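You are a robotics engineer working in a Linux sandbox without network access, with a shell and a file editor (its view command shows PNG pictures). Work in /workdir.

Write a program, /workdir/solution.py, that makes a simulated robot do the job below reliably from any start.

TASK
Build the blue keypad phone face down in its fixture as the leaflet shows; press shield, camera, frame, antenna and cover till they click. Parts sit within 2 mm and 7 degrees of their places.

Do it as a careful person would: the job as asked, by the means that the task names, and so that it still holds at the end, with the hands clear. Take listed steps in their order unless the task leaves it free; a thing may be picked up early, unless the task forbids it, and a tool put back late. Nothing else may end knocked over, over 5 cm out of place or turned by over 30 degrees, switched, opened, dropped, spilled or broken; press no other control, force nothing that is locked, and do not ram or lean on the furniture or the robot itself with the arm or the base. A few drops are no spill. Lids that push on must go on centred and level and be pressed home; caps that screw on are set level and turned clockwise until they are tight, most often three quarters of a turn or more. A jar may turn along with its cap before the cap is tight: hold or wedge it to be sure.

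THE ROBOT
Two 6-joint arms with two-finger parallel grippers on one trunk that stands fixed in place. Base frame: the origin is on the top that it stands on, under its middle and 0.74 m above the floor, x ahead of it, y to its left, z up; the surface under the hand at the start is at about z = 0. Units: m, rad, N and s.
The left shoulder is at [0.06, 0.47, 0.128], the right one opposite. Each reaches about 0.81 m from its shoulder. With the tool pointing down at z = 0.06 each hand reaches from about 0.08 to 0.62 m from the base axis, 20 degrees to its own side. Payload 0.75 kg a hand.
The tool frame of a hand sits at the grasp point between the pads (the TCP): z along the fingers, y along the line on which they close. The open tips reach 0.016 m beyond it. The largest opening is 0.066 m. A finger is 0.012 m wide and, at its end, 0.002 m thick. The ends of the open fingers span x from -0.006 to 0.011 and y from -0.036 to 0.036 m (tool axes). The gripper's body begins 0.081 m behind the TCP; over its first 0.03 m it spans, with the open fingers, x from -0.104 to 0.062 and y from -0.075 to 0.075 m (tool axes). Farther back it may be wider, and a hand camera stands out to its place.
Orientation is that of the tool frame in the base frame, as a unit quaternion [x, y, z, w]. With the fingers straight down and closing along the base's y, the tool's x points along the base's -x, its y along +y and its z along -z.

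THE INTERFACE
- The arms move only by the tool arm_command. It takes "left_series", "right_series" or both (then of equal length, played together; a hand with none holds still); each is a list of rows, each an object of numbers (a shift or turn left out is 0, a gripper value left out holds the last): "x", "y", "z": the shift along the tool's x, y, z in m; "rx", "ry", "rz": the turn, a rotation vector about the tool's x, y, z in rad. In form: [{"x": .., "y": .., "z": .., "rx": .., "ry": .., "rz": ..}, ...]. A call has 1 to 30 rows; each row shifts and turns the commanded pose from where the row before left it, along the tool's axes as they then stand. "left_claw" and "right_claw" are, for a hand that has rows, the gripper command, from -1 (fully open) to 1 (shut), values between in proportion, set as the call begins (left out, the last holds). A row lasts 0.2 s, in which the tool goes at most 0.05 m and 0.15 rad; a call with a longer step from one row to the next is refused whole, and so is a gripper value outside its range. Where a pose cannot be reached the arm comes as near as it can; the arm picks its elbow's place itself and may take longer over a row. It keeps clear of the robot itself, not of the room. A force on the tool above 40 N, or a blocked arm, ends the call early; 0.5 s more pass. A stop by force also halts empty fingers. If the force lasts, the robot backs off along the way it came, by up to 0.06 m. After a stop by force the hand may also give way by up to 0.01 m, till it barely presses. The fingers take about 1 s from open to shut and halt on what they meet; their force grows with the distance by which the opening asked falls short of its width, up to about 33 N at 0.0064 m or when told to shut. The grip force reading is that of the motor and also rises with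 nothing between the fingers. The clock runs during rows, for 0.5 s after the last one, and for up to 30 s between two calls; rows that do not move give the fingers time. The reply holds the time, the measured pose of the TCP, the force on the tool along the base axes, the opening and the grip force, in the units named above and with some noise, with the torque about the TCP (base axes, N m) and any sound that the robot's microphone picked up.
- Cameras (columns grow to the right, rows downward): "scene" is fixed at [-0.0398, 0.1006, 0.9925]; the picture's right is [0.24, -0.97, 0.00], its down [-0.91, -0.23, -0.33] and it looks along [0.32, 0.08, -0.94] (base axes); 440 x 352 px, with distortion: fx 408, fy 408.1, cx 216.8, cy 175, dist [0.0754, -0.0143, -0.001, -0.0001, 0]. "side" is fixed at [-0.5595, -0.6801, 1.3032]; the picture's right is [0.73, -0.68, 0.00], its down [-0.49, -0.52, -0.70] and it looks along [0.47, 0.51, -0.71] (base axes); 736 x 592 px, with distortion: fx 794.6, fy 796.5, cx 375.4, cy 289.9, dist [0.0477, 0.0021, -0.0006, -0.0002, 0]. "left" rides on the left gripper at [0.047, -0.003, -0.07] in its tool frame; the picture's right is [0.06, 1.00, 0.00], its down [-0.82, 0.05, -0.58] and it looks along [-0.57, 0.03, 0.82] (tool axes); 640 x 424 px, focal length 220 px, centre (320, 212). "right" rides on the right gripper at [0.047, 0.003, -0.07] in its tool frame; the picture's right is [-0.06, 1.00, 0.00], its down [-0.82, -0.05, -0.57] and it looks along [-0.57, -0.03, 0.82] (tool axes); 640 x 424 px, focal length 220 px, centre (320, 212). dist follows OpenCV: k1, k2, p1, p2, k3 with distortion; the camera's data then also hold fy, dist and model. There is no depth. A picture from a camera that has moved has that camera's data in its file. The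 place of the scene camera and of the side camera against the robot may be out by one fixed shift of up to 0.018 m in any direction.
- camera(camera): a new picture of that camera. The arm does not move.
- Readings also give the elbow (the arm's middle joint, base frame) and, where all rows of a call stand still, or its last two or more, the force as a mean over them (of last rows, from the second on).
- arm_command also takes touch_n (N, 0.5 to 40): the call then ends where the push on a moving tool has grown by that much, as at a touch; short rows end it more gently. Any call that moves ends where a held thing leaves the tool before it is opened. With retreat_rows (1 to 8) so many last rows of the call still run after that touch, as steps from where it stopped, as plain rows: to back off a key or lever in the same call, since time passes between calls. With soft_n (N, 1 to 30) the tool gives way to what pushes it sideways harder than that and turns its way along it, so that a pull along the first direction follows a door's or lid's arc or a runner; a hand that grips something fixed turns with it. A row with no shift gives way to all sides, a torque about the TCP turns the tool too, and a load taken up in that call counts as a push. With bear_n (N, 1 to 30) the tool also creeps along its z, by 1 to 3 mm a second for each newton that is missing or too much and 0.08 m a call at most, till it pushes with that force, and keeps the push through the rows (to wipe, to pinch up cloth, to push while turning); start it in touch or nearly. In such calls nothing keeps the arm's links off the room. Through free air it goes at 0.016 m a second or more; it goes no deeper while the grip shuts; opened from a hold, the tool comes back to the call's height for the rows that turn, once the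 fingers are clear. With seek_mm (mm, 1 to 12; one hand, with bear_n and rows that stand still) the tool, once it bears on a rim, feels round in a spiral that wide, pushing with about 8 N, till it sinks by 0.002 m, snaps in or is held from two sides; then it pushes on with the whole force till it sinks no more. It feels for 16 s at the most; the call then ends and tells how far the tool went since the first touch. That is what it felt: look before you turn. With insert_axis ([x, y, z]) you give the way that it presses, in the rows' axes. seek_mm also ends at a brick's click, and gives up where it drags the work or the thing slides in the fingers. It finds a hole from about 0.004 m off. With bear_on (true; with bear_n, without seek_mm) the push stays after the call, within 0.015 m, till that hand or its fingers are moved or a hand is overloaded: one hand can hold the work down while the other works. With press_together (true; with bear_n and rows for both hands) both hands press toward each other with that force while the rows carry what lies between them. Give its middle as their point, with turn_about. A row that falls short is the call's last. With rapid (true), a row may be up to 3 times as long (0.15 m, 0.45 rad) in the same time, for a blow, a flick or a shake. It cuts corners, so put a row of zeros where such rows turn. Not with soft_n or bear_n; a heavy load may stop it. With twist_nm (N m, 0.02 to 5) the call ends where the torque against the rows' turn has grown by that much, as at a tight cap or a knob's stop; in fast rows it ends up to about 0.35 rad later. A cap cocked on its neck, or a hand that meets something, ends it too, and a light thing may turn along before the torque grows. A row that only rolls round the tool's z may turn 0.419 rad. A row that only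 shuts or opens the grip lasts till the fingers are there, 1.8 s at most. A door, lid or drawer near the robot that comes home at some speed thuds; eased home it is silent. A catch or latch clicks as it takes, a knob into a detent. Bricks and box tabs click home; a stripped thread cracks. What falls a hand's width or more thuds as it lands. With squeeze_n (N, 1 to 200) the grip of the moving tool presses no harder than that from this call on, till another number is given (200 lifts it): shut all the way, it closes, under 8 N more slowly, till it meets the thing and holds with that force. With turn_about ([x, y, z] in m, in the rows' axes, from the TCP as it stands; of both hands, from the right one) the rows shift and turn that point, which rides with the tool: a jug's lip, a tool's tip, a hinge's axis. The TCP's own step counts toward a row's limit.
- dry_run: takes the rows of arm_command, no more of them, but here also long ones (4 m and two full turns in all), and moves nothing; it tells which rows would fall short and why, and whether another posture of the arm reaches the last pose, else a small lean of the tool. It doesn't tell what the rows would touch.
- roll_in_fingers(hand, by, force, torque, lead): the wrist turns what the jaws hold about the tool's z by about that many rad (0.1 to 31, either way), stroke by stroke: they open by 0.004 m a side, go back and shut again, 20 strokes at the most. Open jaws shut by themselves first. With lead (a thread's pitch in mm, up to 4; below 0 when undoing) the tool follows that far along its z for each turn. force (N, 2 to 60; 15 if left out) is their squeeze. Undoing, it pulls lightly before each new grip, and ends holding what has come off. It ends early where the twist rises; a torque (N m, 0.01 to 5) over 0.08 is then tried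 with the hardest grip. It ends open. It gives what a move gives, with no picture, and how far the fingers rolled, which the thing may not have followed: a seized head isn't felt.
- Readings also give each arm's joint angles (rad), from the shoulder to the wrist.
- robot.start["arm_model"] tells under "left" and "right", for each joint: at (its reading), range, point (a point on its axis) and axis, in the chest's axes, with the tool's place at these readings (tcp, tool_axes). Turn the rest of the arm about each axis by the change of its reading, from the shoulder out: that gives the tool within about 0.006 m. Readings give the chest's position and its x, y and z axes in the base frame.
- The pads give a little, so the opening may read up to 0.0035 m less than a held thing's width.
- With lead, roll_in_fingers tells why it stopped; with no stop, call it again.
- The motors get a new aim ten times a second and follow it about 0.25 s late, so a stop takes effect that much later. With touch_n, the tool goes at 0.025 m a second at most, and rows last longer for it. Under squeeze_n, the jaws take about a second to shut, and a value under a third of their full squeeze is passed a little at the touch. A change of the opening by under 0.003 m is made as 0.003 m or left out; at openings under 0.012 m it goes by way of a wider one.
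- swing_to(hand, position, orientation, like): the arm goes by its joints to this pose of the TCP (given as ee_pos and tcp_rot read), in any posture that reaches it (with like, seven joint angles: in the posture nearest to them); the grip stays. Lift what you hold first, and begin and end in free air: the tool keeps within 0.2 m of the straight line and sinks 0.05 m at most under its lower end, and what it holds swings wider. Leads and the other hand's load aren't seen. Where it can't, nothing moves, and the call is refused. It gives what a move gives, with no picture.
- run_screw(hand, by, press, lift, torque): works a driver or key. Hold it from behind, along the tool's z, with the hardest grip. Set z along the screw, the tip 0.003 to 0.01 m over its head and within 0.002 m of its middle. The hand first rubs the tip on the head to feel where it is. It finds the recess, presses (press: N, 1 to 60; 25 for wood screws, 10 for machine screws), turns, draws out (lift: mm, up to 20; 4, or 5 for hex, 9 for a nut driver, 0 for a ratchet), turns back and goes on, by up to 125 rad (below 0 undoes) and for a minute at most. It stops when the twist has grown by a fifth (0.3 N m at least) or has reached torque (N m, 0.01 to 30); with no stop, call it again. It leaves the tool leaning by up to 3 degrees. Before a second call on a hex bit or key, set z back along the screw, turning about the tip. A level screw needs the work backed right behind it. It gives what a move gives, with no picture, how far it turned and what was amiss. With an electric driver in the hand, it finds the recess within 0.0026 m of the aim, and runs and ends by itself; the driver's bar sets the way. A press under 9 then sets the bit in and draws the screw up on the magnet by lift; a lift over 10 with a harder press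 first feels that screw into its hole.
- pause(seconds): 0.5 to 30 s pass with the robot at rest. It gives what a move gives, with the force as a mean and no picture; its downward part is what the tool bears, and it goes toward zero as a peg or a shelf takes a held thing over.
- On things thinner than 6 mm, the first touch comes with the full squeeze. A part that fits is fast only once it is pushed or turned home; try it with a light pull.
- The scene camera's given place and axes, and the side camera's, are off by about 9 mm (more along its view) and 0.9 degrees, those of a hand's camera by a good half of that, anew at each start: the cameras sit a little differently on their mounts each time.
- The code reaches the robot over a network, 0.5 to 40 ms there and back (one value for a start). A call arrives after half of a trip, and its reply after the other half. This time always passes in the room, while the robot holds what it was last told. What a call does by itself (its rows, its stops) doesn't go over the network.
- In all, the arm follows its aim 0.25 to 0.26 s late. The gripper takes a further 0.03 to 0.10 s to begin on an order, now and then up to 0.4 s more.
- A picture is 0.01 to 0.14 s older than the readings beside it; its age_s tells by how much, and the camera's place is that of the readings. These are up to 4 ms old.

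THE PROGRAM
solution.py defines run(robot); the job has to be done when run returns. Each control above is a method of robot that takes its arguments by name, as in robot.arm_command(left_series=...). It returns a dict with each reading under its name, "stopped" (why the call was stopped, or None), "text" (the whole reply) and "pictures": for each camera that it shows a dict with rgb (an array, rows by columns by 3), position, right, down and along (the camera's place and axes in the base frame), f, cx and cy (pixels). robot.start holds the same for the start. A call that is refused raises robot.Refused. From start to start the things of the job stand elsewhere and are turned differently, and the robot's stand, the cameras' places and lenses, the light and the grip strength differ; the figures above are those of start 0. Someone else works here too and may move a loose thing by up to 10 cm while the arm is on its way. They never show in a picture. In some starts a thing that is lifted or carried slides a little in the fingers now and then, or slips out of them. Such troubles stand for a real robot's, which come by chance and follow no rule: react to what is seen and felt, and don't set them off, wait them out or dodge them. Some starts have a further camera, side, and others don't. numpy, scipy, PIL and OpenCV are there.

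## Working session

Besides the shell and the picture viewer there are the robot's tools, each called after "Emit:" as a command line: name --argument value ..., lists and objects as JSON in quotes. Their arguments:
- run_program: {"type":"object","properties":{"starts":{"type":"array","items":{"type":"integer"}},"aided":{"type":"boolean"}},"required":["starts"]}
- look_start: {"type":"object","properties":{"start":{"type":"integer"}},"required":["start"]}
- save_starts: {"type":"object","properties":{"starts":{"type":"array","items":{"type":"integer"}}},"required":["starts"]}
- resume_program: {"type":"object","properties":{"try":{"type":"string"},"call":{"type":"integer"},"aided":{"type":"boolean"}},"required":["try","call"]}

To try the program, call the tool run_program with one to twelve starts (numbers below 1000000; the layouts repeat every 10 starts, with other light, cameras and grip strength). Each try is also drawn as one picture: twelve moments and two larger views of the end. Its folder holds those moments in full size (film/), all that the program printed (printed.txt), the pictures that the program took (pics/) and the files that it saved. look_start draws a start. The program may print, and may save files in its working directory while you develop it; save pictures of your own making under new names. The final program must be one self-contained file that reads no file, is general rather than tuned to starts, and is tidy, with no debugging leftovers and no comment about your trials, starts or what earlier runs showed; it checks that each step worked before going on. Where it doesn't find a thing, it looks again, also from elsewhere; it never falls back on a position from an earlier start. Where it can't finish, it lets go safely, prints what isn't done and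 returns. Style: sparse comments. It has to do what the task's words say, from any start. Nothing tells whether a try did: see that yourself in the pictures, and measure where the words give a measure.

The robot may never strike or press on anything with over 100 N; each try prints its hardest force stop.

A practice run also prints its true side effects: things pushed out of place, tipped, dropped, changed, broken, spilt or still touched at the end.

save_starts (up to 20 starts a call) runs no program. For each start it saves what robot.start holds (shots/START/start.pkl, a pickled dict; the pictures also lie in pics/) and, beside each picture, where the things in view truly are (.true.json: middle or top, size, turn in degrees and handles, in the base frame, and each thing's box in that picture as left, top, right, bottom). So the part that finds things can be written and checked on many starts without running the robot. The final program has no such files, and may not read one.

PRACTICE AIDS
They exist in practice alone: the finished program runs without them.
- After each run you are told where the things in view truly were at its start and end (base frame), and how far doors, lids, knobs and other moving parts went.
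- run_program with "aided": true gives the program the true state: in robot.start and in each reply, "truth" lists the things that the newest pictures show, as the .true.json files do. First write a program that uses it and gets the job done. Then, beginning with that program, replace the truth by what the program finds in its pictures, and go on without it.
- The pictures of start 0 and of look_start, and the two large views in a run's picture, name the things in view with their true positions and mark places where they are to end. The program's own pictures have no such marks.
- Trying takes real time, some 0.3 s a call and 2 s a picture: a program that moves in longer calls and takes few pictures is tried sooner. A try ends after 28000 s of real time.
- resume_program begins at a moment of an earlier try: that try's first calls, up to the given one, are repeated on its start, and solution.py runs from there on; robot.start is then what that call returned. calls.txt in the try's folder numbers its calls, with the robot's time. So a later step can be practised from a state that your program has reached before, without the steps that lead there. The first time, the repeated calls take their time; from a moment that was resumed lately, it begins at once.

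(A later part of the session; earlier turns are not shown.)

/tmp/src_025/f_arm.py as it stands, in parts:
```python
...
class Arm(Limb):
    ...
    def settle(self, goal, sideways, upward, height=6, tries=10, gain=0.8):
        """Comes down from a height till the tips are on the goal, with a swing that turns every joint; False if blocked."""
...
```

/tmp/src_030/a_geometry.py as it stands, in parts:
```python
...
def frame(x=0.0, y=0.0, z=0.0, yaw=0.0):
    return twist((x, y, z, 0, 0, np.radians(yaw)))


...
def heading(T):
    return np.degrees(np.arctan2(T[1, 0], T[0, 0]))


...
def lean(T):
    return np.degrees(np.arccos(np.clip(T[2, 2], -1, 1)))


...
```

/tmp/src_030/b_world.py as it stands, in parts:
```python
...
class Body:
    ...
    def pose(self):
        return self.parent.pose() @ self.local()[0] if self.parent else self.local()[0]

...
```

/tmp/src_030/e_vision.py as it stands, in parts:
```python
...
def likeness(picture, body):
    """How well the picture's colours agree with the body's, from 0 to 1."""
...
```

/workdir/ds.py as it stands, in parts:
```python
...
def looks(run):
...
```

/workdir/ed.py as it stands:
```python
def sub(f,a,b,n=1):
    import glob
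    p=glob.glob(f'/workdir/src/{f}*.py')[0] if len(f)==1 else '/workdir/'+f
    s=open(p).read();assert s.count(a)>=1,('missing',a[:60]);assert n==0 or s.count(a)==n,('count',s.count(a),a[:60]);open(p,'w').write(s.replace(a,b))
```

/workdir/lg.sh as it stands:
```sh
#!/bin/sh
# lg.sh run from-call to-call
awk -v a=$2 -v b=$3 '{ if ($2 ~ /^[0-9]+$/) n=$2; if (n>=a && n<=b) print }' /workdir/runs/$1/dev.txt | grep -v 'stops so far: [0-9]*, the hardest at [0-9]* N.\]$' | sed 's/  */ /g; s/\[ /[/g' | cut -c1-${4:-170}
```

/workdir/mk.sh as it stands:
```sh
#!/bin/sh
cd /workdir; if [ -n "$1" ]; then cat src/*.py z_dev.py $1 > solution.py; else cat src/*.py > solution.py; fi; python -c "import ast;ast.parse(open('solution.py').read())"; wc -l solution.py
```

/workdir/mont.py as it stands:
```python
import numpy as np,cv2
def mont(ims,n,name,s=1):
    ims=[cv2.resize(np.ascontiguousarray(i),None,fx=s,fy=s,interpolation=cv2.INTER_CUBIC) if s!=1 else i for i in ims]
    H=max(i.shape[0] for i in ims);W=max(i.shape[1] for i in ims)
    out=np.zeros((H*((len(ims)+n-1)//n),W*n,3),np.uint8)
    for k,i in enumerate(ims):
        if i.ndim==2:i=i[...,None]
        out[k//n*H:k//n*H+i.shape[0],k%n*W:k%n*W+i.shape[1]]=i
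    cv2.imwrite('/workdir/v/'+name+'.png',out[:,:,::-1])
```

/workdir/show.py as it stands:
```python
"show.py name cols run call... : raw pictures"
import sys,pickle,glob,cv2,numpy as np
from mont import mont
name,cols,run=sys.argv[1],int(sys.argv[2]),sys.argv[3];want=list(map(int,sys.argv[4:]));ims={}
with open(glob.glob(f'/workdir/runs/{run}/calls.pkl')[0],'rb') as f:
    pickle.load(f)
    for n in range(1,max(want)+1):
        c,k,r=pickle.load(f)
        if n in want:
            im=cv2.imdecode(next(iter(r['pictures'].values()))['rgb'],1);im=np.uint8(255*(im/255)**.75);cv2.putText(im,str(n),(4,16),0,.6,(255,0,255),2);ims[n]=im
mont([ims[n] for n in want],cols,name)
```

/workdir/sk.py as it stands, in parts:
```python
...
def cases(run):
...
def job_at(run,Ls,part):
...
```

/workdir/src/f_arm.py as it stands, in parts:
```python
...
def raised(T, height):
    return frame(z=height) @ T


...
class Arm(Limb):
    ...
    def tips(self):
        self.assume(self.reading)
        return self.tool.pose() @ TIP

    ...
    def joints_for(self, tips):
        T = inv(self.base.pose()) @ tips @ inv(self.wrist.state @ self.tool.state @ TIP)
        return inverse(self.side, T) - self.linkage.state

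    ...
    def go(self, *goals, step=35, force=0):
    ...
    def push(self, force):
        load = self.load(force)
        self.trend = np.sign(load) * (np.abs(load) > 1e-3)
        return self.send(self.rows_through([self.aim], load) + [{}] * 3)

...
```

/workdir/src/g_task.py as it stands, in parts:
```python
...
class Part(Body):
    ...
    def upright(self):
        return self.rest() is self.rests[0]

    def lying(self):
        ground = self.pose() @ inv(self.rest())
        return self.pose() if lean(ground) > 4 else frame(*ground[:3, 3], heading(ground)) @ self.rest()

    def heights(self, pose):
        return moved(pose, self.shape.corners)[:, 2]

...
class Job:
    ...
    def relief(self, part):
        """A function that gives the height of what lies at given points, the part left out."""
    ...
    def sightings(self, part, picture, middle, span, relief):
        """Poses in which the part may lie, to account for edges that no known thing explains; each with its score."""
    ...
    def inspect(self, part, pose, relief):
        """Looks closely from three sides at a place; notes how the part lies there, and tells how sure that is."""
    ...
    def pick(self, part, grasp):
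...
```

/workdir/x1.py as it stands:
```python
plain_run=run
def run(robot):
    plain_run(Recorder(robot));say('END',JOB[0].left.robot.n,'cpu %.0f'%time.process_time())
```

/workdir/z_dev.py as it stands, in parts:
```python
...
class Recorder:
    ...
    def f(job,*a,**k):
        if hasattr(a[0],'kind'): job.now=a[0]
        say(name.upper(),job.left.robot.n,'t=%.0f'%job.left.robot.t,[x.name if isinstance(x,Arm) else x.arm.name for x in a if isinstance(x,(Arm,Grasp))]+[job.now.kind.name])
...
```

```bash
cd /workdir; cat crop.py; grep -n "# inspect" runs/031_start11/dev.txt | awk '/207. +95/' | head -3; ./lg.sh 031_start11 750 800 120 | grep -e "sightings" -e "# insp" | head -14
```

```text
"crop.py name part cols half run:call... : picture and rendering round a part"
from ds import *
S=shapes();name,part,cols,half=sys.argv[1],sys.argv[2],int(sys.argv[3]),float(sys.argv[4]);ims=[];D={}
for a in sys.argv[5:]:
    run,n=a.split(':')
    if run not in D: D[run]=looks(run)
    L=D[run][int(n)];w,pic,B=scene(L,S,sorted(set(L['bodies'])|{part}))
    T=pic.seen_pose(B[part]);c=moved(T,(0,0,S[part].top/2));u,v=pic.project(c);r=half*pic.f/c[2];s=75/r
    M=np.array([[s,0,75-s*u],[0,s,75-s*v]]);im=cv2.warpAffine(pic.rgb,M,(150,150),flags=cv2.INTER_CUBIC)
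    big=Picture.__new__(Picture);big.__dict__=dict(pic.__dict__);big.f=pic.f*s;big.centre=pic.centre*s+M[:,2];big.size=np.array([150,150]);big.teal=cv2.warpAffine(np.uint8(pic.teal),M,(150,150))>0
    col,own,k,_=render(big,list(B.values()),2);mod=np.full((150,150,3),200,np.float32);mod[k[1]:k[1]+len(col),k[0]:k[0]+col.shape[1]]=col
    mod[big.fingers()>0]=45
    o=np.uint8(255*(np.clip(np.vstack([im,mod]),0,255)/255)**.65);cv2.putText(o,a[4:].replace('start',''),(2,12),0,.4,(255,0,255),1);ims.append(o)
mont(ims,cols,name)
1918:# inspect 0.21 0.52/111 c0.21 [206.3  97.2   5.9] -148 lean 90 true [207.  95.  -1.] -56.0 90
1955:# inspect 0.00 0.38/150 c0.07 [195.1 261.   12.7] -156 lean 94 true [207.  95.  -1.] -56.0 90
1996:# inspect 0.00 0.31/123 c0.02 [240.  -42.1   8.4] 28 lean 85 true [207.  95.  -1.] -56.0 90
 sightings 754 0.20(239 -40 11 34/89) 0.12(289 142 9 0/0) 0.07(287 142 14 -180/180) 0.04(234 -43 7 -0/2) true (array([20
 sightings 757 0.21(204 246 12 -180/177) 0.21(242 -38 9 28/85) 0.12(191 98 -0 -0/0) 0.08(286 142 13 180/180) true (array
 sightings 759 0.19(292 115 14 -180/180) 0.13(289 142 14 -180/180) 0.08(211 100 0 -0/0) 0.04(287 143 9 0/0) true (array(
 sightings 762 0.22(210 101 6 -142/90) 0.20(11 -13 5 -180/180) 0.12(287 142 13 180/180) 0.04(287 143 8 0/0) true (array(
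 sightings 765 0.21(238 -42 12 28/85) 0.13(275 -0 11 180/179) 0.08(227 -46 23 180/180) 0.05(215 -52 22 -164/92) true (ar
 sightings 768 0.09(209 102 6 28/90) 0.07(192 91 0 0/0) 0.06(213 96 6 37/90) 0.03(209 102 5 180/180) true (array([207., 
 sightings 771 0.06(222 78 0 -0/0) 0.04(210 101 6 25/90) 0.03(212 98 6 46/90) 0.01(207 98 5 180/180) true (array([207., 
 sightings 774 0.09(208 104 6 -123/90) 0.09(191 97 -0 -0/0) 0.07(222 97 -0 -0/0) 0.06(191 77 0 0/0) true (array([207., 9
# inspect 0.21 0.52/111 c0.21 [206.3 97.2 5.9] -148 lean 90 true [207. 95. -1.] -56.0 90
 sightings 776 0.15(203 260 13 180/180) 0.12(211 241 -0 -0/0) 0.09(191 259 -2 0/1) 0.08(191 245 0 0/0) true (array([207.
 sightings 778 0.24(209 256 13 6/90) 0.07(221 232 0 0/0) 0.04(221 232 6 -69/90) 0.04(223 255 13 -79/90) true (array([207
 sightings 780 0.21(198 261 13 -180/178) 0.10(189 258 -1 0/2) 0.10(194 261 17 -156/103) 0.09(190 252 -2 0/2) true (array
# inspect 0.00 0.38/150 c0.07 [195.1 261. 12.7] -156 lean 94 true [207. 95. -1.] -56.0 90
 sightings 785 0.06(226 -53 23 -68/89) 0.04(227 -47 21 -180/173) 0.03(217 -53 23 -180/177) 0.03(219 -60 23 -63/90) true 
```

```bash
cd /workdir; python -W ignore crop.py a motor 6 22 031_start11:754 031_start11:757 031_start11:762 031_start11:768 031_start11:771 031_start11:774 2>&1 | tail -3; python show.py b 3 031_start11 754 768 771
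```

```text
(no output)
```

View /workdir/v/a.png

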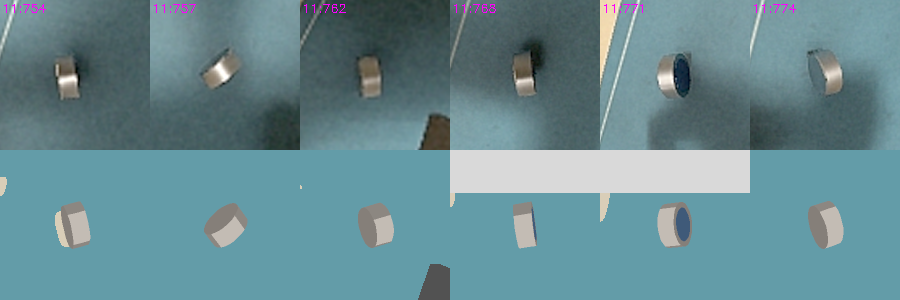

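View /workdir/v/b.png

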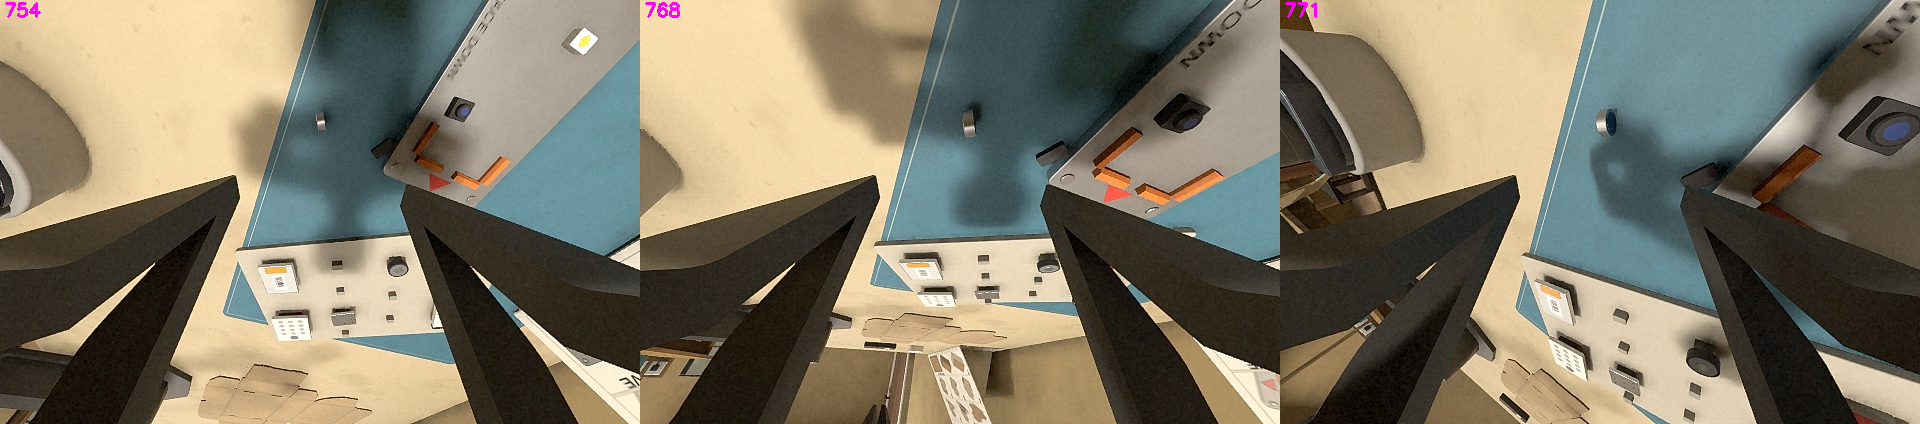

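```bash
cd /workdir; cat > /tmp/e.py <<'EOF'
import sys; sys.path.insert(0,'/workdir')
from ed import sub
sub('c',"""        facing, lit = ((eye - self.low) * self.outward).sum(1) > 0, self.outward @ up > 0.6
""","""        facing, lit = ((eye - self.low) * self.outward).sum(1) > 0, np.round(np.maximum(self.outward @ up, 0) ** 2, 1)
        shades = [(light, facing & (lit == light)) for light in np.unique(lit)]
""")
sub('c',"""            walls = [(facing[mine] & lit[mine], colour), (facing[mine] & ~lit[mine], side)] if side else []
            polygons = [(quads[mine][shown], shade) for shown, shade in walls if shown.any()]
""","""            polygons = [(quads[mine][shown[mine]], tuple(a + (b - a) * light for a, b in zip(side, colour)))
                        for light, shown in shades if side and shown[mine].any()]
""")
sub('g',"max(0.38 - 0.02 * n, 0.24)","max(0.38 - 0.02 * n, 0.15)")
sub('g',"self.kind, self.width, self.placed, self.mishaps = kind, 0.0, False, 0","self.kind, self.width, self.placed, self.failed = kind, 0.0, False, []")
sub('g',"""after repeated mishaps, others get a chance.""","""one like a grasp that has failed costs more.""")
sub('g',"""        chance = np.random.default_rng(part.mishaps)
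""","")
sub('g',"""            cost += chance.uniform(0, max(part.mishaps - 2, 0))
""","""            cost += sum(norm((tips - old)[:3, 3]) < 12 and norm((tips - old)[:3, 2]) < 0.1 and abs(tips[:3, 1] @ old[:3, 1]) > 0.9
                        for old in part.failed) ** 2 * 0.6
""")
sub('g',"""                lift = min(depth, 2, part.heights(inv(grasp.pose)).max() - 1.2)
""","""                lift = min(depth, 2, part.heights(inv(grasp.pose)).max() - 1.2) if part.upright() else -0.4
""")
sub('g',"arm, least = grasp.arm, 0.2 / 2 ** part.mishaps","arm, least = grasp.arm, 0.4 / 2 ** len(part.failed)")
sub('g',"""            arm.go(raised(arm.tips(), -0.3))
""","""            arm.aim = arm.joints_for(arm.tips())
            arm.push(2)
""")
sub('g',"""        self.pick(part, grasp)
        self.left.clicks = 0
""","""        part.failed.append(part.lying() @ grasp.pose)
        self.pick(part, grasp)
        part.failed.pop()
        self.left.clicks = 0
""")
sub('g',"""                part.mishaps += 1
""","")
EOF
python /tmp/e.py; cat sk.py; cat t81.py | head -40; grep -c "settle.*False" runs/02[6-9]*/dev.txt runs/030*/dev.txt
```

```text
"offline seek tests"
from ds import *
import re,time
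def cases(run):
    "(part, first call, last call, truth) for each SEEK"
    out=[];cur=None
    for l in open(f'/workdir/runs/{run}/dev.txt'):
        w=l.split()
        if not w: continue
        if w[0]=='SEEK': cur=dict(part=re.findall(r"'([^']*)'",l)[-1],at=int(w[1]),pics=[],insp=[]);out.append(cur)
        elif w[0] in('PICK','INSTALL','SEATED','NUDGE'): cur=None
        elif cur and w[0] in('sightings','look'): cur['pics'].append((w[0],int(w[1])))
    return out
def truths(run):
    T={};out={}
    for i,c in enumerate(calls(run)):
        r=c if i==0 else c[2]
        for t in r.get('truth') or []: T[t['name']]=t
        if 'pictures' in r: out[i]=dict(T)
    return out
def job_at(run,Ls,part):
    job=Job(Recorder(Dead(),calls(run,0)));L=Ls[0];job.quiet=1
    B={**job.parts,'fixture':job.fixture,**job.boards}
    for n,b in B.items(): b.put(None,L['poses'][n].copy(),(.3,.3,.3,.2,.2,.3));job.found.add(b)
    pics=[Picture(l['shot'],Fake(l,job.world)) for l in Ls]
    for p,l in zip(pics,Ls): p.n=l['n']
    names=list(job.parts)
    for n,p in job.parts.items():
        if names.index(n)<names.index(part): job.covered.update(job.parts[h] for h in p.kind.hides)
    job.covered.add(job.parts[part])
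    return job,pics
from t74 import *
C=pickle.load(open('/workdir/insp.pkl','rb'));ims=[]
for k in map(int,sys.argv[1:]):
    c=C[k];job,pics=job_at(c['run'],c['Ls'],c['part']);p=job.parts[c['part']];rel=job.relief(p)
    job.views=lambda *a:pics;best=job.world.best
    def verbose(trial,options):
        def t(*o):
            s=trial(*o);al=[likeness(x,p) for x in pics]
            print('   %.2f  %.2f/%d'%(s,p.match,p.seen),'alike',np.array(al),'c %.2f'%p.certainty(pics),(p.pose()@p.middle)[:3,3],'up',p.pose()[:3,2]);return s
        r=best(t,options);print('   --');return r
    job.world.best=verbose
    print(k,c['part'],c['line'][10:])
    T=c['Ls'][-1]['poses'][c['part']];m=re.search(r'\[(.*?)\]',c['line']);T=frame(*np.array(m[1].split(),float))
    r=job.inspect(p,T,rel);print('  =>',r)
    ims+=[strip(job,pic,p,max(14,p.shape.radius*1.3)) for pic in pics]
mont(ims,9,'a',1.3)
runs/026_start10/dev.txt:0
runs/026_start13/dev.txt:0
runs/026_start14/dev.txt:0
runs/026_start5/dev.txt:0
runs/027_start14/dev.txt:0
runs/028_start20/dev.txt:0
runs/029_start21/dev.txt:0
runs/029_start22/dev.txt:4
runs/030_start31/dev.txt:0
runs/030_start32/dev.txt:0
runs/030_start33/dev.txt:0
runs/030_start36/dev.txt:1
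```

```bash
cd /workdir; cat > t85.py <<'EOF'
from sk import *
run='031_start11';D=looks(run)
for part,ns,T in (('motor',(768,771,774),frame(206.3,97.2,5.9)),('camera',[c for c in cases(run) if c['at']==477][0]['pics'],None)):
    if T is None: print(ns);break
    job,pics=job_at(run,[D[n] for n in ns],part);p=job.parts[part];rel=job.relief(p);job.views=lambda *a:pics
    print(job.inspect(p,T,rel),p.match,p.seen,(p.pose()@p.middle)[:3,3],p.pose()[:3,2],[likeness(x,p) for x in pics])
    for n in (754,757,762):
        job,pics=job_at(run,[D[n]],part);p=job.parts[part];rel=job.relief(p)
        r=job.sightings(p,pics[0],(210,100),150,rel)
        print(n,' '.join('%.2f(%.0f %.0f %.0f %.0f/%.0f)'%(s,*T[:3,3],heading(T),lean(T)) for s,T in sorted(r,key=lambda x:-x[0])[:5]))
EOF
time python -W ignore t85.py; ./mk.sh x1.py
```

```text
0.0 0.4111689758300781 123 [207.46 100.18   5.38] [0.85 0.53 0.  ] [np.float64(0.5238481107625809), np.float64(0.7880833705986667), np.float64(0.3876814635641898)]
754 0.12(289 143 8 0/0) 0.07(287 142 14 -180/180) 0.03(276 123 21 180/179) 0.02(219 -50 11 116/95) 0.00(289 142 14 -178/90)
757 0.20(239 -39 10 36/89) 0.10(332 6 24 -180/172) 0.07(287 142 13 180/180) 0.03(286 143 8 0/0) 0.02(284 141 15 -166/90)
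762 0.23(210 100 6 -142/90) 0.12(291 142 9 0/0) 0.10(287 141 13 180/180) 0.07(260 100 5 180/179) 0.02(212 -49 8 0/7)
[('sightings', 480), ('sightings', 482), ('sightings', 485), ('sightings', 489), ('sightings', 492), ('sightings', 494), ('sightings', 496), ('look', 496), ('look', 496), ('look', 496), ('look', 496), ('look', 496), ('look', 496), ('look', 496), ('look', 496), ('look', 496), ('look', 496), ('sightings', 499), ('sightings', 501), ('sightings', 503), ('sightings', 505), ('look', 505), ('look', 505), ('look', 505), ('look', 505), ('look', 505), ('look', 505), ('look', 505), ('look', 505), ('look', 505), ('look', 505), ('sightings', 509), ('sightings', 512), ('sightings', 515), ('look', 515), ('look', 515), ('look', 515), ('look', 515), ('look', 515), ('look', 515), ('look', 515), ('look', 515), ('look', 515), ('look', 515), ('sightings', 518), ('sightings', 520), ('sightings', 522), ('look', 522), ('look', 522), ('look', 522), ('look', 522), ('look', 522), ('look', 522), ('look', 522), ('look', 522), ('look', 522), ('look', 522), ('sightings', 526), ('sightings', 529), ('sightings', 531), ('look', 531), ('look', 531), ('look', 531), ('look', 531), ('look', 531), ('look', 531), ('look', 531), ('look', 531), ('look', 531), ('look', 531), ('sightings', 533), ('sightings', 536), ('sightings', 538), ('sightings', 540), ('look', 540), ('look', 540), ('look', 540), ('look', 540), ('look', 540), ('look', 540), ('look', 540), ('look', 540), ('look', 540), ('look', 540)]
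1615 solution.py
real	0m13.830s
user	0m24.077s
sys	0m0.347s
```

```bash
cd /workdir; sed -i 's/    if T is None: print(ns);break/    if T is None: break/' t85.py; SRC=/tmp/src_030 python -W ignore t85.py; cat t74.py | head -20
```

```text
0.0 0.40824476062742054 115 [207.45 100.08   5.06] [-0.87 -0.49  0.  ] [np.float64(0.5319355976569682), np.float64(0.2779405595736682), np.float64(0.6604621552288178)]
754 0.12(289 143 8 0/0) 0.07(287 142 14 -180/180) 0.03(276 123 21 180/179) 0.01(284 141 15 -176/90) 0.01(219 -50 11 116/96)
757 0.10(332 6 24 -180/172) 0.07(287 142 13 180/180) 0.03(286 143 8 0/0) 0.01(226 -44 13 116/108) 0.01(281 141 15 14/90)
762 0.22(210 100 6 -142/90) 0.12(291 142 9 0/0) 0.10(287 141 13 180/180) 0.07(260 100 5 180/179) 0.02(212 -49 8 0/7)
from sk import *
def strip(job,pic,p,half=16):
    c=moved(pic.seen_pose(p),p.middle[:3,3]);u,v=pic.project(c);r=half*pic.f/c[2];s=80/r
    M=np.array([[s,0,80-s*u],[0,s,80-s*v]]);im=cv2.warpAffine(pic.rgb,M,(160,160),flags=cv2.INTER_CUBIC)
    big=Picture.__new__(Picture);big.__dict__=dict(pic.__dict__);big.f=pic.f*s;big.centre=pic.centre*s+M[:,2];big.size=np.array([160,160]);big.teal=cv2.warpAffine(np.uint8(pic.teal),M,(160,160))>0
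    col,own,k,_=render(big,list({*job.in_view(pic),p}),2);mod=np.full((160,160,3),200,np.float32);mod[k[1]:k[1]+len(col),k[0]:k[0]+col.shape[1]]=col
    o=np.uint8(255*(np.clip(np.vstack([im,mod]),0,255)/255)**.7);cv2.putText(o,str(pic.n),(2,12),0,.4,(255,0,255),1);return o
if __name__=='__main__':
    ims=[]
    for run,part,ns,at in (('026_start5','microphone',(148,150,153,156,159,161),(317,25,9)),('028_start20','torch',(503,505,509),(215,-89,9))):
        D=looks(run);job,pics=job_at(run,[D[n] for n in ns if n in D],part);p=job.parts[part];rel=job.relief(p)
        job.views=lambda *a:pics
        r=job.inspect(p,frame(*at),rel);print(r,p.match,p.seen,p.sure,(p.pose()@p.middle)[:3,3],p.pose()[:3,:3])
        ims+=[strip(job,pic,p) for pic in pics]
    mont(ims,9,'a')
```

Emit:
run_program --starts '[46,41,47,49,43,48]'

```text
start 46: the program ran to its end; ended at 836 s after 640 calls; force stops 0; side effects: none; picture: runs/032_start46/film.png
truly, at the start (base frame, m): front shell middle [0.219, 0.4, 0.018], turned -98.0 degrees; green main board middle [0.302, 0.385, 0.015], turned -102.0 degrees; display module middle [0.169, 0.027, 0.015], turned -108.0 degrees; key sheet middle [0.136, -0.058, 0.016], turned -114.0 degrees; earpiece middle [0.238, 0.016, 0.015], turned -111.0 degrees; microphone middle [0.221, -0.025, 0.015], turned -111.0 degrees; ringer speaker middle [0.292, -0.01, 0.016], turned -111.0 degrees; vibration motor middle [0.271, -0.062, 0.016], turned -111.0 degrees; torch lamp middle [0.253, -0.109, 0.016], turned -111.0 degrees; white battery middle [0.325, -0.117, 0.016], turned -108.0 degrees; shield can middle [0.203, -0.072, 0.015], turned -107.0 degrees; camera module middle [0.186, -0.117, 0.018], turned -111.0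 degrees; inner frame middle [0.384, 0.37, 0.011], turned -99.0 degrees; antenna block middle [0.357, -0.036, 0.016], turned -114.0 degrees; back cover middle [0.467, 0.355, 0.011], turned -101.0 degrees; brown mailer left back ear middle [0.394, -0.43, 0.002], turned to 0.0 degrees (shut 90.0, open 0.0)
truly, at the end (base frame, m): front shell middle [0.31, 0.17, 0.013], turned -90.0 degrees; green main board middle [0.31, 0.17, 0.016], turned -90.0 degrees; display module middle [0.31, 0.14, 0.012], turned -90.0 degrees; key sheet middle [0.31, 0.196, 0.011], turned -90.0 degrees; earpiece middle [0.31, 0.111, 0.012], turned -90.0 degrees; microphone middle [0.31, 0.23, 0.012], turned -90.0 degrees; ringer speaker middle [0.298, 0.142, 0.023], turned -89.0 degrees; vibration motor middle [0.324, 0.142, 0.023], turned -86.0 degrees; torch lamp middle [0.326, 0.113, 0.023], turned -91.0 degrees; white battery middle [0.31, 0.188, 0.023], turned -90.0 degrees; shield can middle [0.31, 0.154, 0.017], turned -90.0 degrees; camera module middle [0.31, 0.121, 0.021], turned -89.0 degrees; inner frame middle [0.31, 0.17, 0.018], turned -90.0 degrees; antenna block middle [0.31, 0.227, 0.023], turned -90.0 degrees; back cover middle [0.31, 0.17, 0.025], turned -90.0 degrees; brown mailer left wall top middle [0.308, -0.387, 0.002], turned to 0.0 degrees (shut 90.0, open 0.0)
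truly, parts that move: brown mailer left back ear turns from 90 (shut) to 0 (open) degrees: 0 at the start, 0 to 0 on the way, 0 at the end; brown mailer left wall top turns from 90 (shut) to 0 (open) degrees: 0 at the start, 0 to 0 on the way, 0 at the end
The phone is built.

start 41: the program ran to its end; ended at 938 s after 700 calls; force stops 0; side effects: none; picture: runs/032_start41/film.png
truly, at the start (base frame, m): front shell middle [0.211, 0.334, 0.018], turned -67.0 degrees; green main board middle [0.289, 0.365, 0.015], turned -71.0 degrees; display module middle [0.226, -0.075, 0.015], turned -57.0 degrees; key sheet middle [0.272, -0.154, 0.016], turned -63.0 degrees; earpiece middle [0.278, -0.028, 0.015], turned -60.0 degrees; microphone middle [0.3, -0.067, 0.015], turned -60.0 degrees; ringer speaker middle [0.332, -0.002, 0.016], turned -60.0 degrees; vibration motor middle [0.36, -0.05, 0.016], turned -60.0 degrees; torch lamp middle [0.385, -0.094, 0.016], turned -60.0 degrees; white battery middle [0.437, -0.043, 0.016], turned -57.0 degrees; shield can middle [0.325, -0.11, 0.015], turned -56.0 degrees; camera module middle [0.349, -0.152, 0.018], turned -60.0 degrees; inner frame middle [0.367, 0.395, 0.011], turned -68.0 degrees; antenna block middle [0.393, 0.033, 0.016], turned -63.0 degrees; back cover middle [0.446, 0.425, 0.011], turned -70.0 degrees; parts board middle [0.34, -0.069, 0.007], turned -60.0 degrees
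truly, at the end (base frame, m): front shell middle [0.31, 0.17, 0.013], turned -90.0 degrees; green main board middle [0.31, 0.171, 0.016], turned -90.0 degrees; display module middle [0.31, 0.141, 0.012], turned -90.0 degrees; key sheet middle [0.31, 0.197, 0.011], turned -90.0 degrees; white battery middle [0.31, 0.188, 0.023], turned -90.0 degrees; shield can middle [0.31, 0.155, 0.017], turned -91.0 degrees; inner frame middle [0.31, 0.17, 0.018], turned -90.0 degrees; antenna block middle [0.31, 0.227, 0.023], turned -90.0 degrees; back cover middle [0.31, 0.17, 0.025], turned -90.0 degrees; brown mailer left front ear middle [0.222, -0.43, 0.002], turned to -0.0 degrees (shut 90.0, open 0.0); brown mailer left wall top middle [0.308, -0.387, 0.002], turned to 0.0 degrees (shut 90.0, open 0.0); brown mailer left outer wall middle [0.308, -0.421, 0.002], turned to -0.0 degrees (shut 90.0, open 0.0); brown mailer left inner wall middle [0.308, -0.354, 0.002], turned to 0.0 degrees (shut 90.0, open 0.0); parts board middle [0.328, 0.38, 0.007], turned -69.0 degrees; brown mailer left back ear middle [0.394, -0.43, 0.002], turned to 0.0 degrees (shut 90.0, open 0.0); brown mailer front wall middle [0.221, -0.55, 0.002], turned to 0.0 degrees (shut 90.0, open 0.0)
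truly, parts that move: brown mailer left wall top turns from 90 (shut) to 0 (open) degrees: 0 at the start, 0 to 0 on the way, 0 at the end; brown mailer left front ear turns from 90 (shut) to 0 (open) degrees: -0 at the start, -0 to -0 on the way, -0 at the end; brown mailer left outer wall turns from 90 (shut) to 0 (open) degrees: -0 at the start, -0 to -0 on the way, -0 at the end; brown mailer left inner wall turns from 90 (shut) to 0 (open) degrees: 0 at the start, 0 to 0 on the way, 0 at the end; brown mailer left back ear turns from 90 (shut) to 0 (open) degrees: 0 at the start, 0 to 0 on the way, 0 at the end; brown mailer front wall turns from 90 (shut) to 0 (open) degrees: 0 at the start, 0 to 0 on the way, 0 at the end
The phone is built.

start 47: the program ran to its end; ended at 1017 s after 757 calls; force stops 0; side effects: none; picture: runs/032_start47/film.png
truly, at the start (base frame, m): front shell middle [0.22, 0.421, 0.018], turned -89.0 degrees; green main board middle [0.304, 0.42, 0.015], turned -93.0 degrees; display module middle [0.179, -0.046, 0.015], turned -90.0 degrees; key sheet middle [0.174, -0.138, 0.016], turned -96.0 degrees; earpiece middle [0.248, -0.036, 0.015], turned -93.0 degrees; microphone middle [0.245, -0.08, 0.015], turned -93.0 degrees; ringer speaker middle [0.307, -0.043, 0.016], turned -93.0 degrees; vibration motor middle [0.304, -0.099, 0.016], turned -93.0 degrees; torch lamp middle [0.302, -0.149, 0.016], turned -93.0 degrees; white battery middle [0.373, -0.135, 0.016], turned -90.0 degrees; shield can middle [0.243, -0.13, 0.015], turned -89.0 degrees; camera module middle [0.24, -0.178, 0.018], turned -93.0 degrees; inner frame middle [0.388, 0.419, 0.011], turned -90.0 degrees; antenna block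 middle [0.377, -0.047, 0.016], turned -96.0 degrees; back cover middle [0.472, 0.418, 0.011], turned -92.0 degrees; brown mailer left back ear middle [0.394, -0.43, 0.002], turned to 0.0 degrees (shut 90.0, open 0.0)
truly, at the end (base frame, m): front shell middle [0.31, 0.17, 0.013], turned -90.0 degrees; green main board middle [0.31, 0.17, 0.016], turned -90.0 degrees; display module middle [0.31, 0.14, 0.012], turned -90.0 degrees; key sheet middle [0.309, 0.196, 0.011], turned -90.0 degrees; earpiece middle [0.31, 0.111, 0.012], turned -90.0 degrees; microphone middle [0.309, 0.23, 0.012], turned -90.0 degrees; ringer speaker middle [0.297, 0.141, 0.023], turned -89.0 degrees; vibration motor middle [0.324, 0.141, 0.022], turned -70.0 degrees; torch lamp middle [0.326, 0.113, 0.023], turned -90.0 degrees; white battery middle [0.31, 0.187, 0.023], turned -90.0 degrees; shield can middle [0.31, 0.154, 0.017], turned -89.0 degrees; camera module middle [0.31, 0.121, 0.021], turned -89.0 degrees; inner frame middle [0.31, 0.17, 0.018], turned -90.0 degrees; antenna block middle [0.309, 0.227, 0.023], turned -90.0 degrees; back cover middle [0.31, 0.17, 0.025], turned -90.0 degrees; brown mailer left wall top middle [0.308, -0.387, 0.002], turned to 0.0 degrees (shut 90.0, open 0.0)
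truly, parts that move: brown mailer left back ear turns from 90 (shut) to 0 (open) degrees: 0 at the start, 0 to 0 on the way, 0 at the end; brown mailer left wall top turns from 90 (shut) to 0 (open) degrees: 0 at the start, 0 to 0 on the way, 0 at the end
The phone is built.

start 49: the program ran to its end; ended at 861 s after 672 calls; force stops 0; side effects: none; picture: runs/032_start49/film.png
truly, at the start (base frame, m): front shell middle [0.229, 0.43, 0.018], turned -96.0 degrees; green main board middle [0.312, 0.418, 0.015], turned -100.0 degrees; display module middle [0.224, -0.045, 0.015], turned -69.0 degrees; key sheet middle [0.253, -0.132, 0.016], turned -75.0 degrees; earpiece middle [0.284, -0.01, 0.015], turned -72.0 degrees; microphone middle [0.298, -0.052, 0.015], turned -72.0 degrees; ringer speaker middle [0.343, 0.005, 0.016], turned -72.0 degrees; vibration motor middle [0.36, -0.049, 0.016], turned -72.0 degrees; torch lamp middle [0.376, -0.096, 0.016], turned -72.0 degrees; white battery middle [0.437, -0.057, 0.016], turned -69.0 degrees; shield can middle [0.314, -0.1, 0.015], turned -68.0 degrees; camera module middle [0.329, -0.145, 0.018], turned -72.0 degrees; inner frame middle [0.396, 0.405, 0.011], turned -97.0 degrees; antenna block middle [0.409, 0.026, 0.016], turned -75.0 degrees; back cover middle [0.479, 0.393, 0.011], turned -99.0 degrees; parts board middle [0.337, -0.062, 0.007], turned -72.0 degrees
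truly, at the end (base frame, m): front shell middle [0.31, 0.17, 0.013], turned -90.0 degrees; green main board middle [0.31, 0.17, 0.016], turned -90.0 degrees; display module middle [0.31, 0.14, 0.012], turned -90.0 degrees; key sheet middle [0.31, 0.196, 0.011], turned -90.0 degrees; earpiece middle [0.31, 0.111, 0.012], turned -90.0 degrees; microphone middle [0.31, 0.23, 0.012], turned -90.0 degrees; ringer speaker middle [0.297, 0.141, 0.023], turned -90.0 degrees; vibration motor middle [0.324, 0.141, 0.023], turned -90.0 degrees; torch lamp middle [0.326, 0.112, 0.023], turned -90.0 degrees; white battery middle [0.31, 0.187, 0.023], turned -90.0 degrees; shield can middle [0.31, 0.154, 0.017], turned -90.0 degrees; camera module middle [0.31, 0.121, 0.021], turned -90.0 degrees; inner frame middle [0.31, 0.17, 0.018], turned -90.0 degrees; antenna block middle [0.31, 0.227, 0.023], turned -90.0 degrees; back cover middle [0.31, 0.17, 0.025], turned -90.0 degrees; brown mailer left wall top middle [0.308, -0.387, 0.002], turned to 0.0 degrees (shut 90.0, open 0.0)
truly, parts that move: brown mailer left wall top turns from 90 (shut) to 0 (open) degrees: 0 at the start, 0 to 0 on the way, 0 at the end; brown mailer left inner wall turns from 90 (shut) to 0 (open) degrees: 0 at the start, 0 to 0 on the way, 0 at the end; brown mailer left outer wall turns from 90 (shut) to 0 (open) degrees: -0 at the start, -0 to -0 on the way, -0 at the end; brown mailer left back ear turns from 90 (shut) to 0 (open) degrees: 0 at the start, 0 to 0 on the way, 0 at the end
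The phone is built.

start 43: the program ran to its end; ended at 1066 s after 773 calls; force stops 0; side effects: none; picture: runs/032_start43/film.png
truly, at the start (base frame, m): front shell middle [0.22, 0.403, 0.018], turned -103.0 degrees; green main board middle [0.301, 0.381, 0.015], turned -107.0 degrees; display module middle [0.231, 0.047, 0.015], turned -113.0 degrees; key sheet middle [0.19, -0.036, 0.016], turned -119.0 degrees; earpiece middle [0.298, 0.029, 0.015], turned -116.0 degrees; microphone middle [0.279, -0.01, 0.015], turned -116.0 degrees; ringer speaker middle [0.35, 0.0, 0.016], turned -116.0 degrees; vibration motor middle [0.326, -0.051, 0.016], turned -116.0 degrees; torch lamp middle [0.304, -0.096, 0.016], turned -116.0 degrees; white battery middle [0.375, -0.11, 0.016], turned -113.0 degrees; shield can middle [0.257, -0.055, 0.015], turned -112.0 degrees; camera module middle [0.236, -0.098, 0.018], turned -116.0 degrees; inner frame middle [0.382, 0.359, 0.011], turned -104.0 degrees; antenna block middle [0.413, -0.031, 0.016], turned -119.0 degrees; back cover middle [0.463, 0.337, 0.011], turned -106.0 degrees; parts board middle [0.3, -0.045, 0.007], turned -116.0 degrees
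truly, at the end (base frame, m): front shell middle [0.31, 0.17, 0.013], turned -90.0 degrees; green main board middle [0.31, 0.171, 0.016], turned -90.0 degrees; display module middle [0.31, 0.141, 0.012], turned -90.0 degrees; key sheet middle [0.31, 0.196, 0.011], turned -90.0 degrees; earpiece middle [0.309, 0.111, 0.012], turned -90.0 degrees; microphone middle [0.31, 0.23, 0.012], turned -90.0 degrees; ringer speaker middle [0.297, 0.141, 0.023], turned -100.0 degrees; vibration motor middle [0.324, 0.141, 0.023], turned -90.0 degrees; torch lamp middle [0.326, 0.112, 0.023], turned -90.0 degrees; white battery middle [0.31, 0.187, 0.023], turned -90.0 degrees; shield can middle [0.31, 0.155, 0.017], turned -90.0 degrees; camera module middle [0.31, 0.122, 0.021], turned -90.0 degrees; inner frame middle [0.31, 0.17, 0.018], turned -90.0 degrees; antenna block middle [0.31, 0.227, 0.023], turned -90.0 degrees; back cover middle [0.31, 0.17, 0.025], turned -90.0 degrees; brown mailer left wall top middle [0.308, -0.387, 0.002], turned to 0.0 degrees (shut 90.0, open 0.0)
truly, parts that move: brown mailer left wall top turns from 90 (shut) to 0 (open) degrees: 0 at the start, 0 to 0 on the way, 0 at the end; brown mailer left front ear turns from 90 (shut) to 0 (open) degrees: -0 at the start, -0 to -0 on the way, -0 at the end
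the back cover is not where it was: looking for it
The phone is built.

start 48: the program ran to its end; ended at 1003 s after 729 calls; force stops 0; side effects: none; picture: runs/032_start48/film.png
truly, at the start (base frame, m): front shell middle [0.224, 0.344, 0.018], turned -81.0 degrees; green main board middle [0.308, 0.355, 0.015], turned -85.0 degrees; display module middle [0.207, -0.031, 0.015], turned -98.0 degrees; key sheet middle [0.189, -0.121, 0.016], turned -104.0 degrees; earpiece middle [0.277, -0.031, 0.015], turned -101.0 degrees; microphone middle [0.268, -0.074, 0.015], turned -101.0 degrees; ringer speaker middle [0.335, -0.046, 0.016], turned -101.0 degrees; vibration motor middle [0.324, -0.101, 0.016], turned -101.0 degrees; torch lamp middle [0.314, -0.15, 0.016], turned -101.0 degrees; white battery middle [0.386, -0.146, 0.016], turned -98.0 degrees; shield can middle [0.258, -0.123, 0.015], turned -97.0 degrees; camera module middle [0.249, -0.17, 0.018], turned -101.0 degrees; inner frame middle [0.391, 0.365, 0.011], turned -82.0 degrees; antenna block middle [0.404, -0.06, 0.016], turned -104.0 degrees; back cover middle [0.475, 0.375, 0.011], turned -84.0 degrees; parts board middle [0.297, -0.102, 0.007], turned -101.0 degrees
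truly, at the end (base frame, m): front shell middle [0.31, 0.17, 0.013], turned -90.0 degrees; green main board middle [0.31, 0.171, 0.016], turned -90.0 degrees; display module middle [0.31, 0.141, 0.012], turned -90.0 degrees; key sheet middle [0.31, 0.196, 0.011], turned -90.0 degrees; ringer speaker middle [0.297, 0.141, 0.023], turned -90.0 degrees; white battery middle [0.31, 0.187, 0.023], turned -90.0 degrees; shield can middle [0.31, 0.155, 0.017], turned -90.0 degrees; camera module middle [0.31, 0.122, 0.021], turned -89.0 degrees; inner frame middle [0.31, 0.17, 0.018], turned -90.0 degrees; back cover middle [0.31, 0.17, 0.025], turned -90.0 degrees; brown mailer left wall top middle [0.308, -0.387, 0.002], turned to 0.0 degrees (shut 90.0, open 0.0); brown mailer left inner wall middle [0.308, -0.354, 0.002], turned to 0.0 degrees (shut 90.0, open 0.0); brown mailer left front ear middle [0.222, -0.43, 0.002], turned to -0.0 degrees (shut 90.0, open 0.0); brown mailer left outer wall middle [0.308, -0.421, 0.002], turned to -0.0 degrees (shut 90.0, open 0.0); parts board middle [0.35, 0.36, 0.007], turned -83.0 degrees; brown mailer left back ear middle [0.394, -0.43, 0.002], turned to 0.0 degrees (shut 90.0, open 0.0)
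truly, parts that move: brown mailer left wall top turns from 90 (shut) to 0 (open) degrees: 0 at the start, 0 to 0 on the way, 0 at the end; brown mailer left inner wall turns from 90 (shut) to 0 (open) degrees: 0 at the start, 0 to 0 on the way, 0 at the end; brown mailer left front ear turns from 90 (shut) to 0 (open) degrees: -0 at the start, -0 to -0 on the way, -0 at the end; brown mailer left outer wall turns from 90 (shut) to 0 (open) degrees: -0 at the start, -0 to -0 on the way, -0 at the end; brown mailer left back ear turns from 90 (shut) to 0 (open) degrees: 0 at the start, 0 to 0 on the way, 0 at the end
the inner frame is not where it was: looking for it
The phone is built.
```

```bash
cd /workdir; python -W ignore sm.py 032 '(PICK|PLAC|PRES)r? [3-9]|!|SEEK|NUDG|SLID|##' | cut -c1-420; cp -r src /tmp/src_032
```

```text
== 032_start41 The phone is built.
END 700 cpu 90
shield 249 | PICKr 1 m59,60,63 g[-0.9 -0.6] | PLACr 1 m74,68 | PICK 3 m57,62,60,63,68 g[2.0 -1.8] | PLAC 1 m68,67 r[-0.4 -0.6 0.5] F-1 | SEAT  m80,80 [0.1 -0.3 0.1 0 0.1 0.2] | PRES 1 m67 26N
motor 469 | PICKr 1 m69,45,36 g[0.6 -1.7] | PLACr 1 m52,31 | PICK 3 m55,63,63,59,59 g[-0.7 -2.4] | PLAC 1 m67,77 r[-0.6 -0.2 0.9] F-0 | SEAT  m77,78 [0.2 0.1 0 0 0 0]
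batter 553 | PICKr 1 m86,86,88 g[-0.2 -1.7] | PLACr 1 m88,88 | PICK 3 m73,69,69,67,70 g[0.9 -2.1] | PLAC 2 m57,75,75 r[0.3 0.2 0] F-2 | SEAT  m80,79 [-0.2 0.1 -0.3 0 0.1 0]
== 032_start43 The phone is built.
END 773 cpu 114
displa 91 | PICK 1 m53,53,53 g[1.0 -0.4] | PLAC 4 m73,69,69,70,69 r[-0.1 0 0.6] F-1 | SEAT  m85,85 [-0.2 -0.1 0 -0.2 0 0]
key sh 126 | PICK 1 m82,81,79 g[-0.7 -2.6] | PLAC 3 m83,89,89,88 r[-0.7 -0.7 3.1] F8 | SEAT  m92,92 [0.2 0.5 0.1 -0.3 0.1 -0.1]
microp 163 | PICK 4 m54,56,45,51,54,48 g[-1.6 -2.0] | PLAC 2 m64,58,65 SLID[-1.5 0 -4.5 -0.1 0.9] r[-0.6 0.3 0.9] F-1 | SEAT  m63,63 [0 0.1 0 0 0 0]
earpie 203 | PICK 1 m80,68,74 g[1.7 -1.7] | PLAC 4 m75,59,61,56,62 r[-0.5 -0.3 3.2] F-0 | SEAT  m66,60 [0.3 -0.2 0 0 0 -0.2]
camera 315 | PICKr 1 m63,63,62 g[0.8 -2.7] | PLACr 1 m41,36 | PICK 3 m65,59,58,52,39 g[-0.8 -2.4] | PLAC 1 m60,41 r[-0.1 -0.2 0.4] F-2 | SEAT  m66,64 [0.1 -0.1 0 0 0 -0.1] | PRES 1 m22 8N
torch 417 | PICKr 1 m80,74,69 g[-0.7 -2.7] | PLACr 1 m67,70 | PICK 3 m80,79,82,80,64 g[-0.1 -2.9] | PLAC 2 m71,75,76 r[-0.7 0.2 0.9] F-1 | SEAT  m83,80 [-0.2 0.1 0 0 0 0.2]
ringer 519 | PICK 4 m59,66,58,65,57,62 g[0.1 -2.3] | PLAC 5 m76,70,69,62,78,62 r[-0.4 0.7 1.0] F2 | SEAT  m85,85 [0.1 0.3 0.1 0 0 0]
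batter 573 | PICKr 1 m77,79,81 g[0.5 -2.1] | PLACr 1 m75,74 | PICK 1 m84,83,85 g[-0.4 -1.9] | PLAC 3 m80,83,83,76 r[-0.6 0.6 0.1] F0 | SEAT  m87,88 [0.1 0.5 -0.2 0 0.1 0]
batter 697 | SEAT  m87,88 [0.1 0.2 -0.2 0 0.1 0.1] | PICK  m19 g[-0.9 -38.2] ##the back cover is not where it was | SEEK@704 0.75(432 0.70(432 0.60(434 0.74(432 ##inspect 0.69 0.80/928 c0.69 [431.4 341.8 5.9] -107 lean 2 true
batter 724 | SEAT  m88,87 [0.1 0.3 -0.2 0.1 0.1 0.1] | PICK 4 m85,73,77,77,77,72 g[1.4 -3.6] | PLAC 1 m75,82 r[0.5 0 0.4] F1 | SEAT  m74,81 [0.2 0.4 0.1 -0.2 0.5 0.1] | PRES 1 m78 14N
== 032_start46 The phone is built.
END 640 cpu 88
motor 439 | PICK 1 m31,36,35 g[0.8 -5.3] | PLAC 1 m77,78 SLID[2.0 0 -3.5 0.1 -1.6] r[-0.1 -0.2 0.2] F-2 | SEAT  m79,81 [0.2 0 0 0 0 0]
== 032_start47 The phone is built.
END 757 cpu 93
shield 283 | PICKr 1 m63,63,72 g[1.0 -0.8] | PLACr 1 m69,65 | PICK 2 m63,56,66,56 g[2.1 -0.2] | PLAC 5 m69,70,76,69,73,70 r[0.4 0.7 1.9] F5 | SEAT  m89,88 [0.1 0.4 0.1 0 0 -0.1] | PRES 1 m79 20N
batter 583 | PICKr 2 m84,76,78,82 g[1.2 -1.7] | PLACr 1 m79,81 | PICK 3 m81,75,69,72,80 g[0.2 -1.7] | PLAC 2 m68,70,68 r[0.2 0.3 0.7] F-0 | SEAT  m89,89 [0.4 0.1 -0.1 0 0.1 -0.1]
== 032_start48 The phone is built.
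END 729 cpu 114
main b 363 | PICK 1 m64,65,62 g[17.1 -1.3] | PLAC 1 m66,63 r[0.3 -0.1 0.1] F-1 | SEAT  m63,63 [0.1 -0.3 0.1 0.2 0.1 -0.1] | PICK  m14 g[-1.2 -37.6] ##the inner frame is not where it was | SEEK@389 0.70(364 0.57(364 0.49(364 0.52(363 ##inspect 0.56 0.69/1922 c0.56 [362.8 366.2 6.1] -83 lean 0 true
== 032_start49 The phone is built.
END 672 cpu 86
microp 171 | PICK 2 m81,61,62,66 g[-0.7 -1.7] | PLAC 3 m63,71,70,71 r[-0.5 0.6 2.6] F-1 | SEAT  m64,65 [0.1 -0.2 0 0 0 0]
camera 326 | PICKr 1 m74,66,66 g[0.4 -3.0] | PLACr 1 m73,65 SLID[0.5 -0.1 -5.7 2.4 -0.1] | PICK 2 m79,67,64,55 g[2.1 -0.8] | PLAC 1 m57,40 r[0.5 -0.1 1.3] F-1 | SEAT  m63,62 [-0.1 0 0.1 0 0 0.2] | PRES 1 m30 8N
torch 420 | PICKr 2 m86,75,71,78 g[-0.3 -2.0] | PLACr 1 m76,79 | PICK 1 m82,70,69 g[0.5 -1.9] | PLAC 1 m62,62 SLID[0.6 0.1 -4.1 0.3 1.1] r[0 0.4 0.5] F-0 | SEAT  m85,86 [-0.1 0.2 0 0 0 0.2]
```

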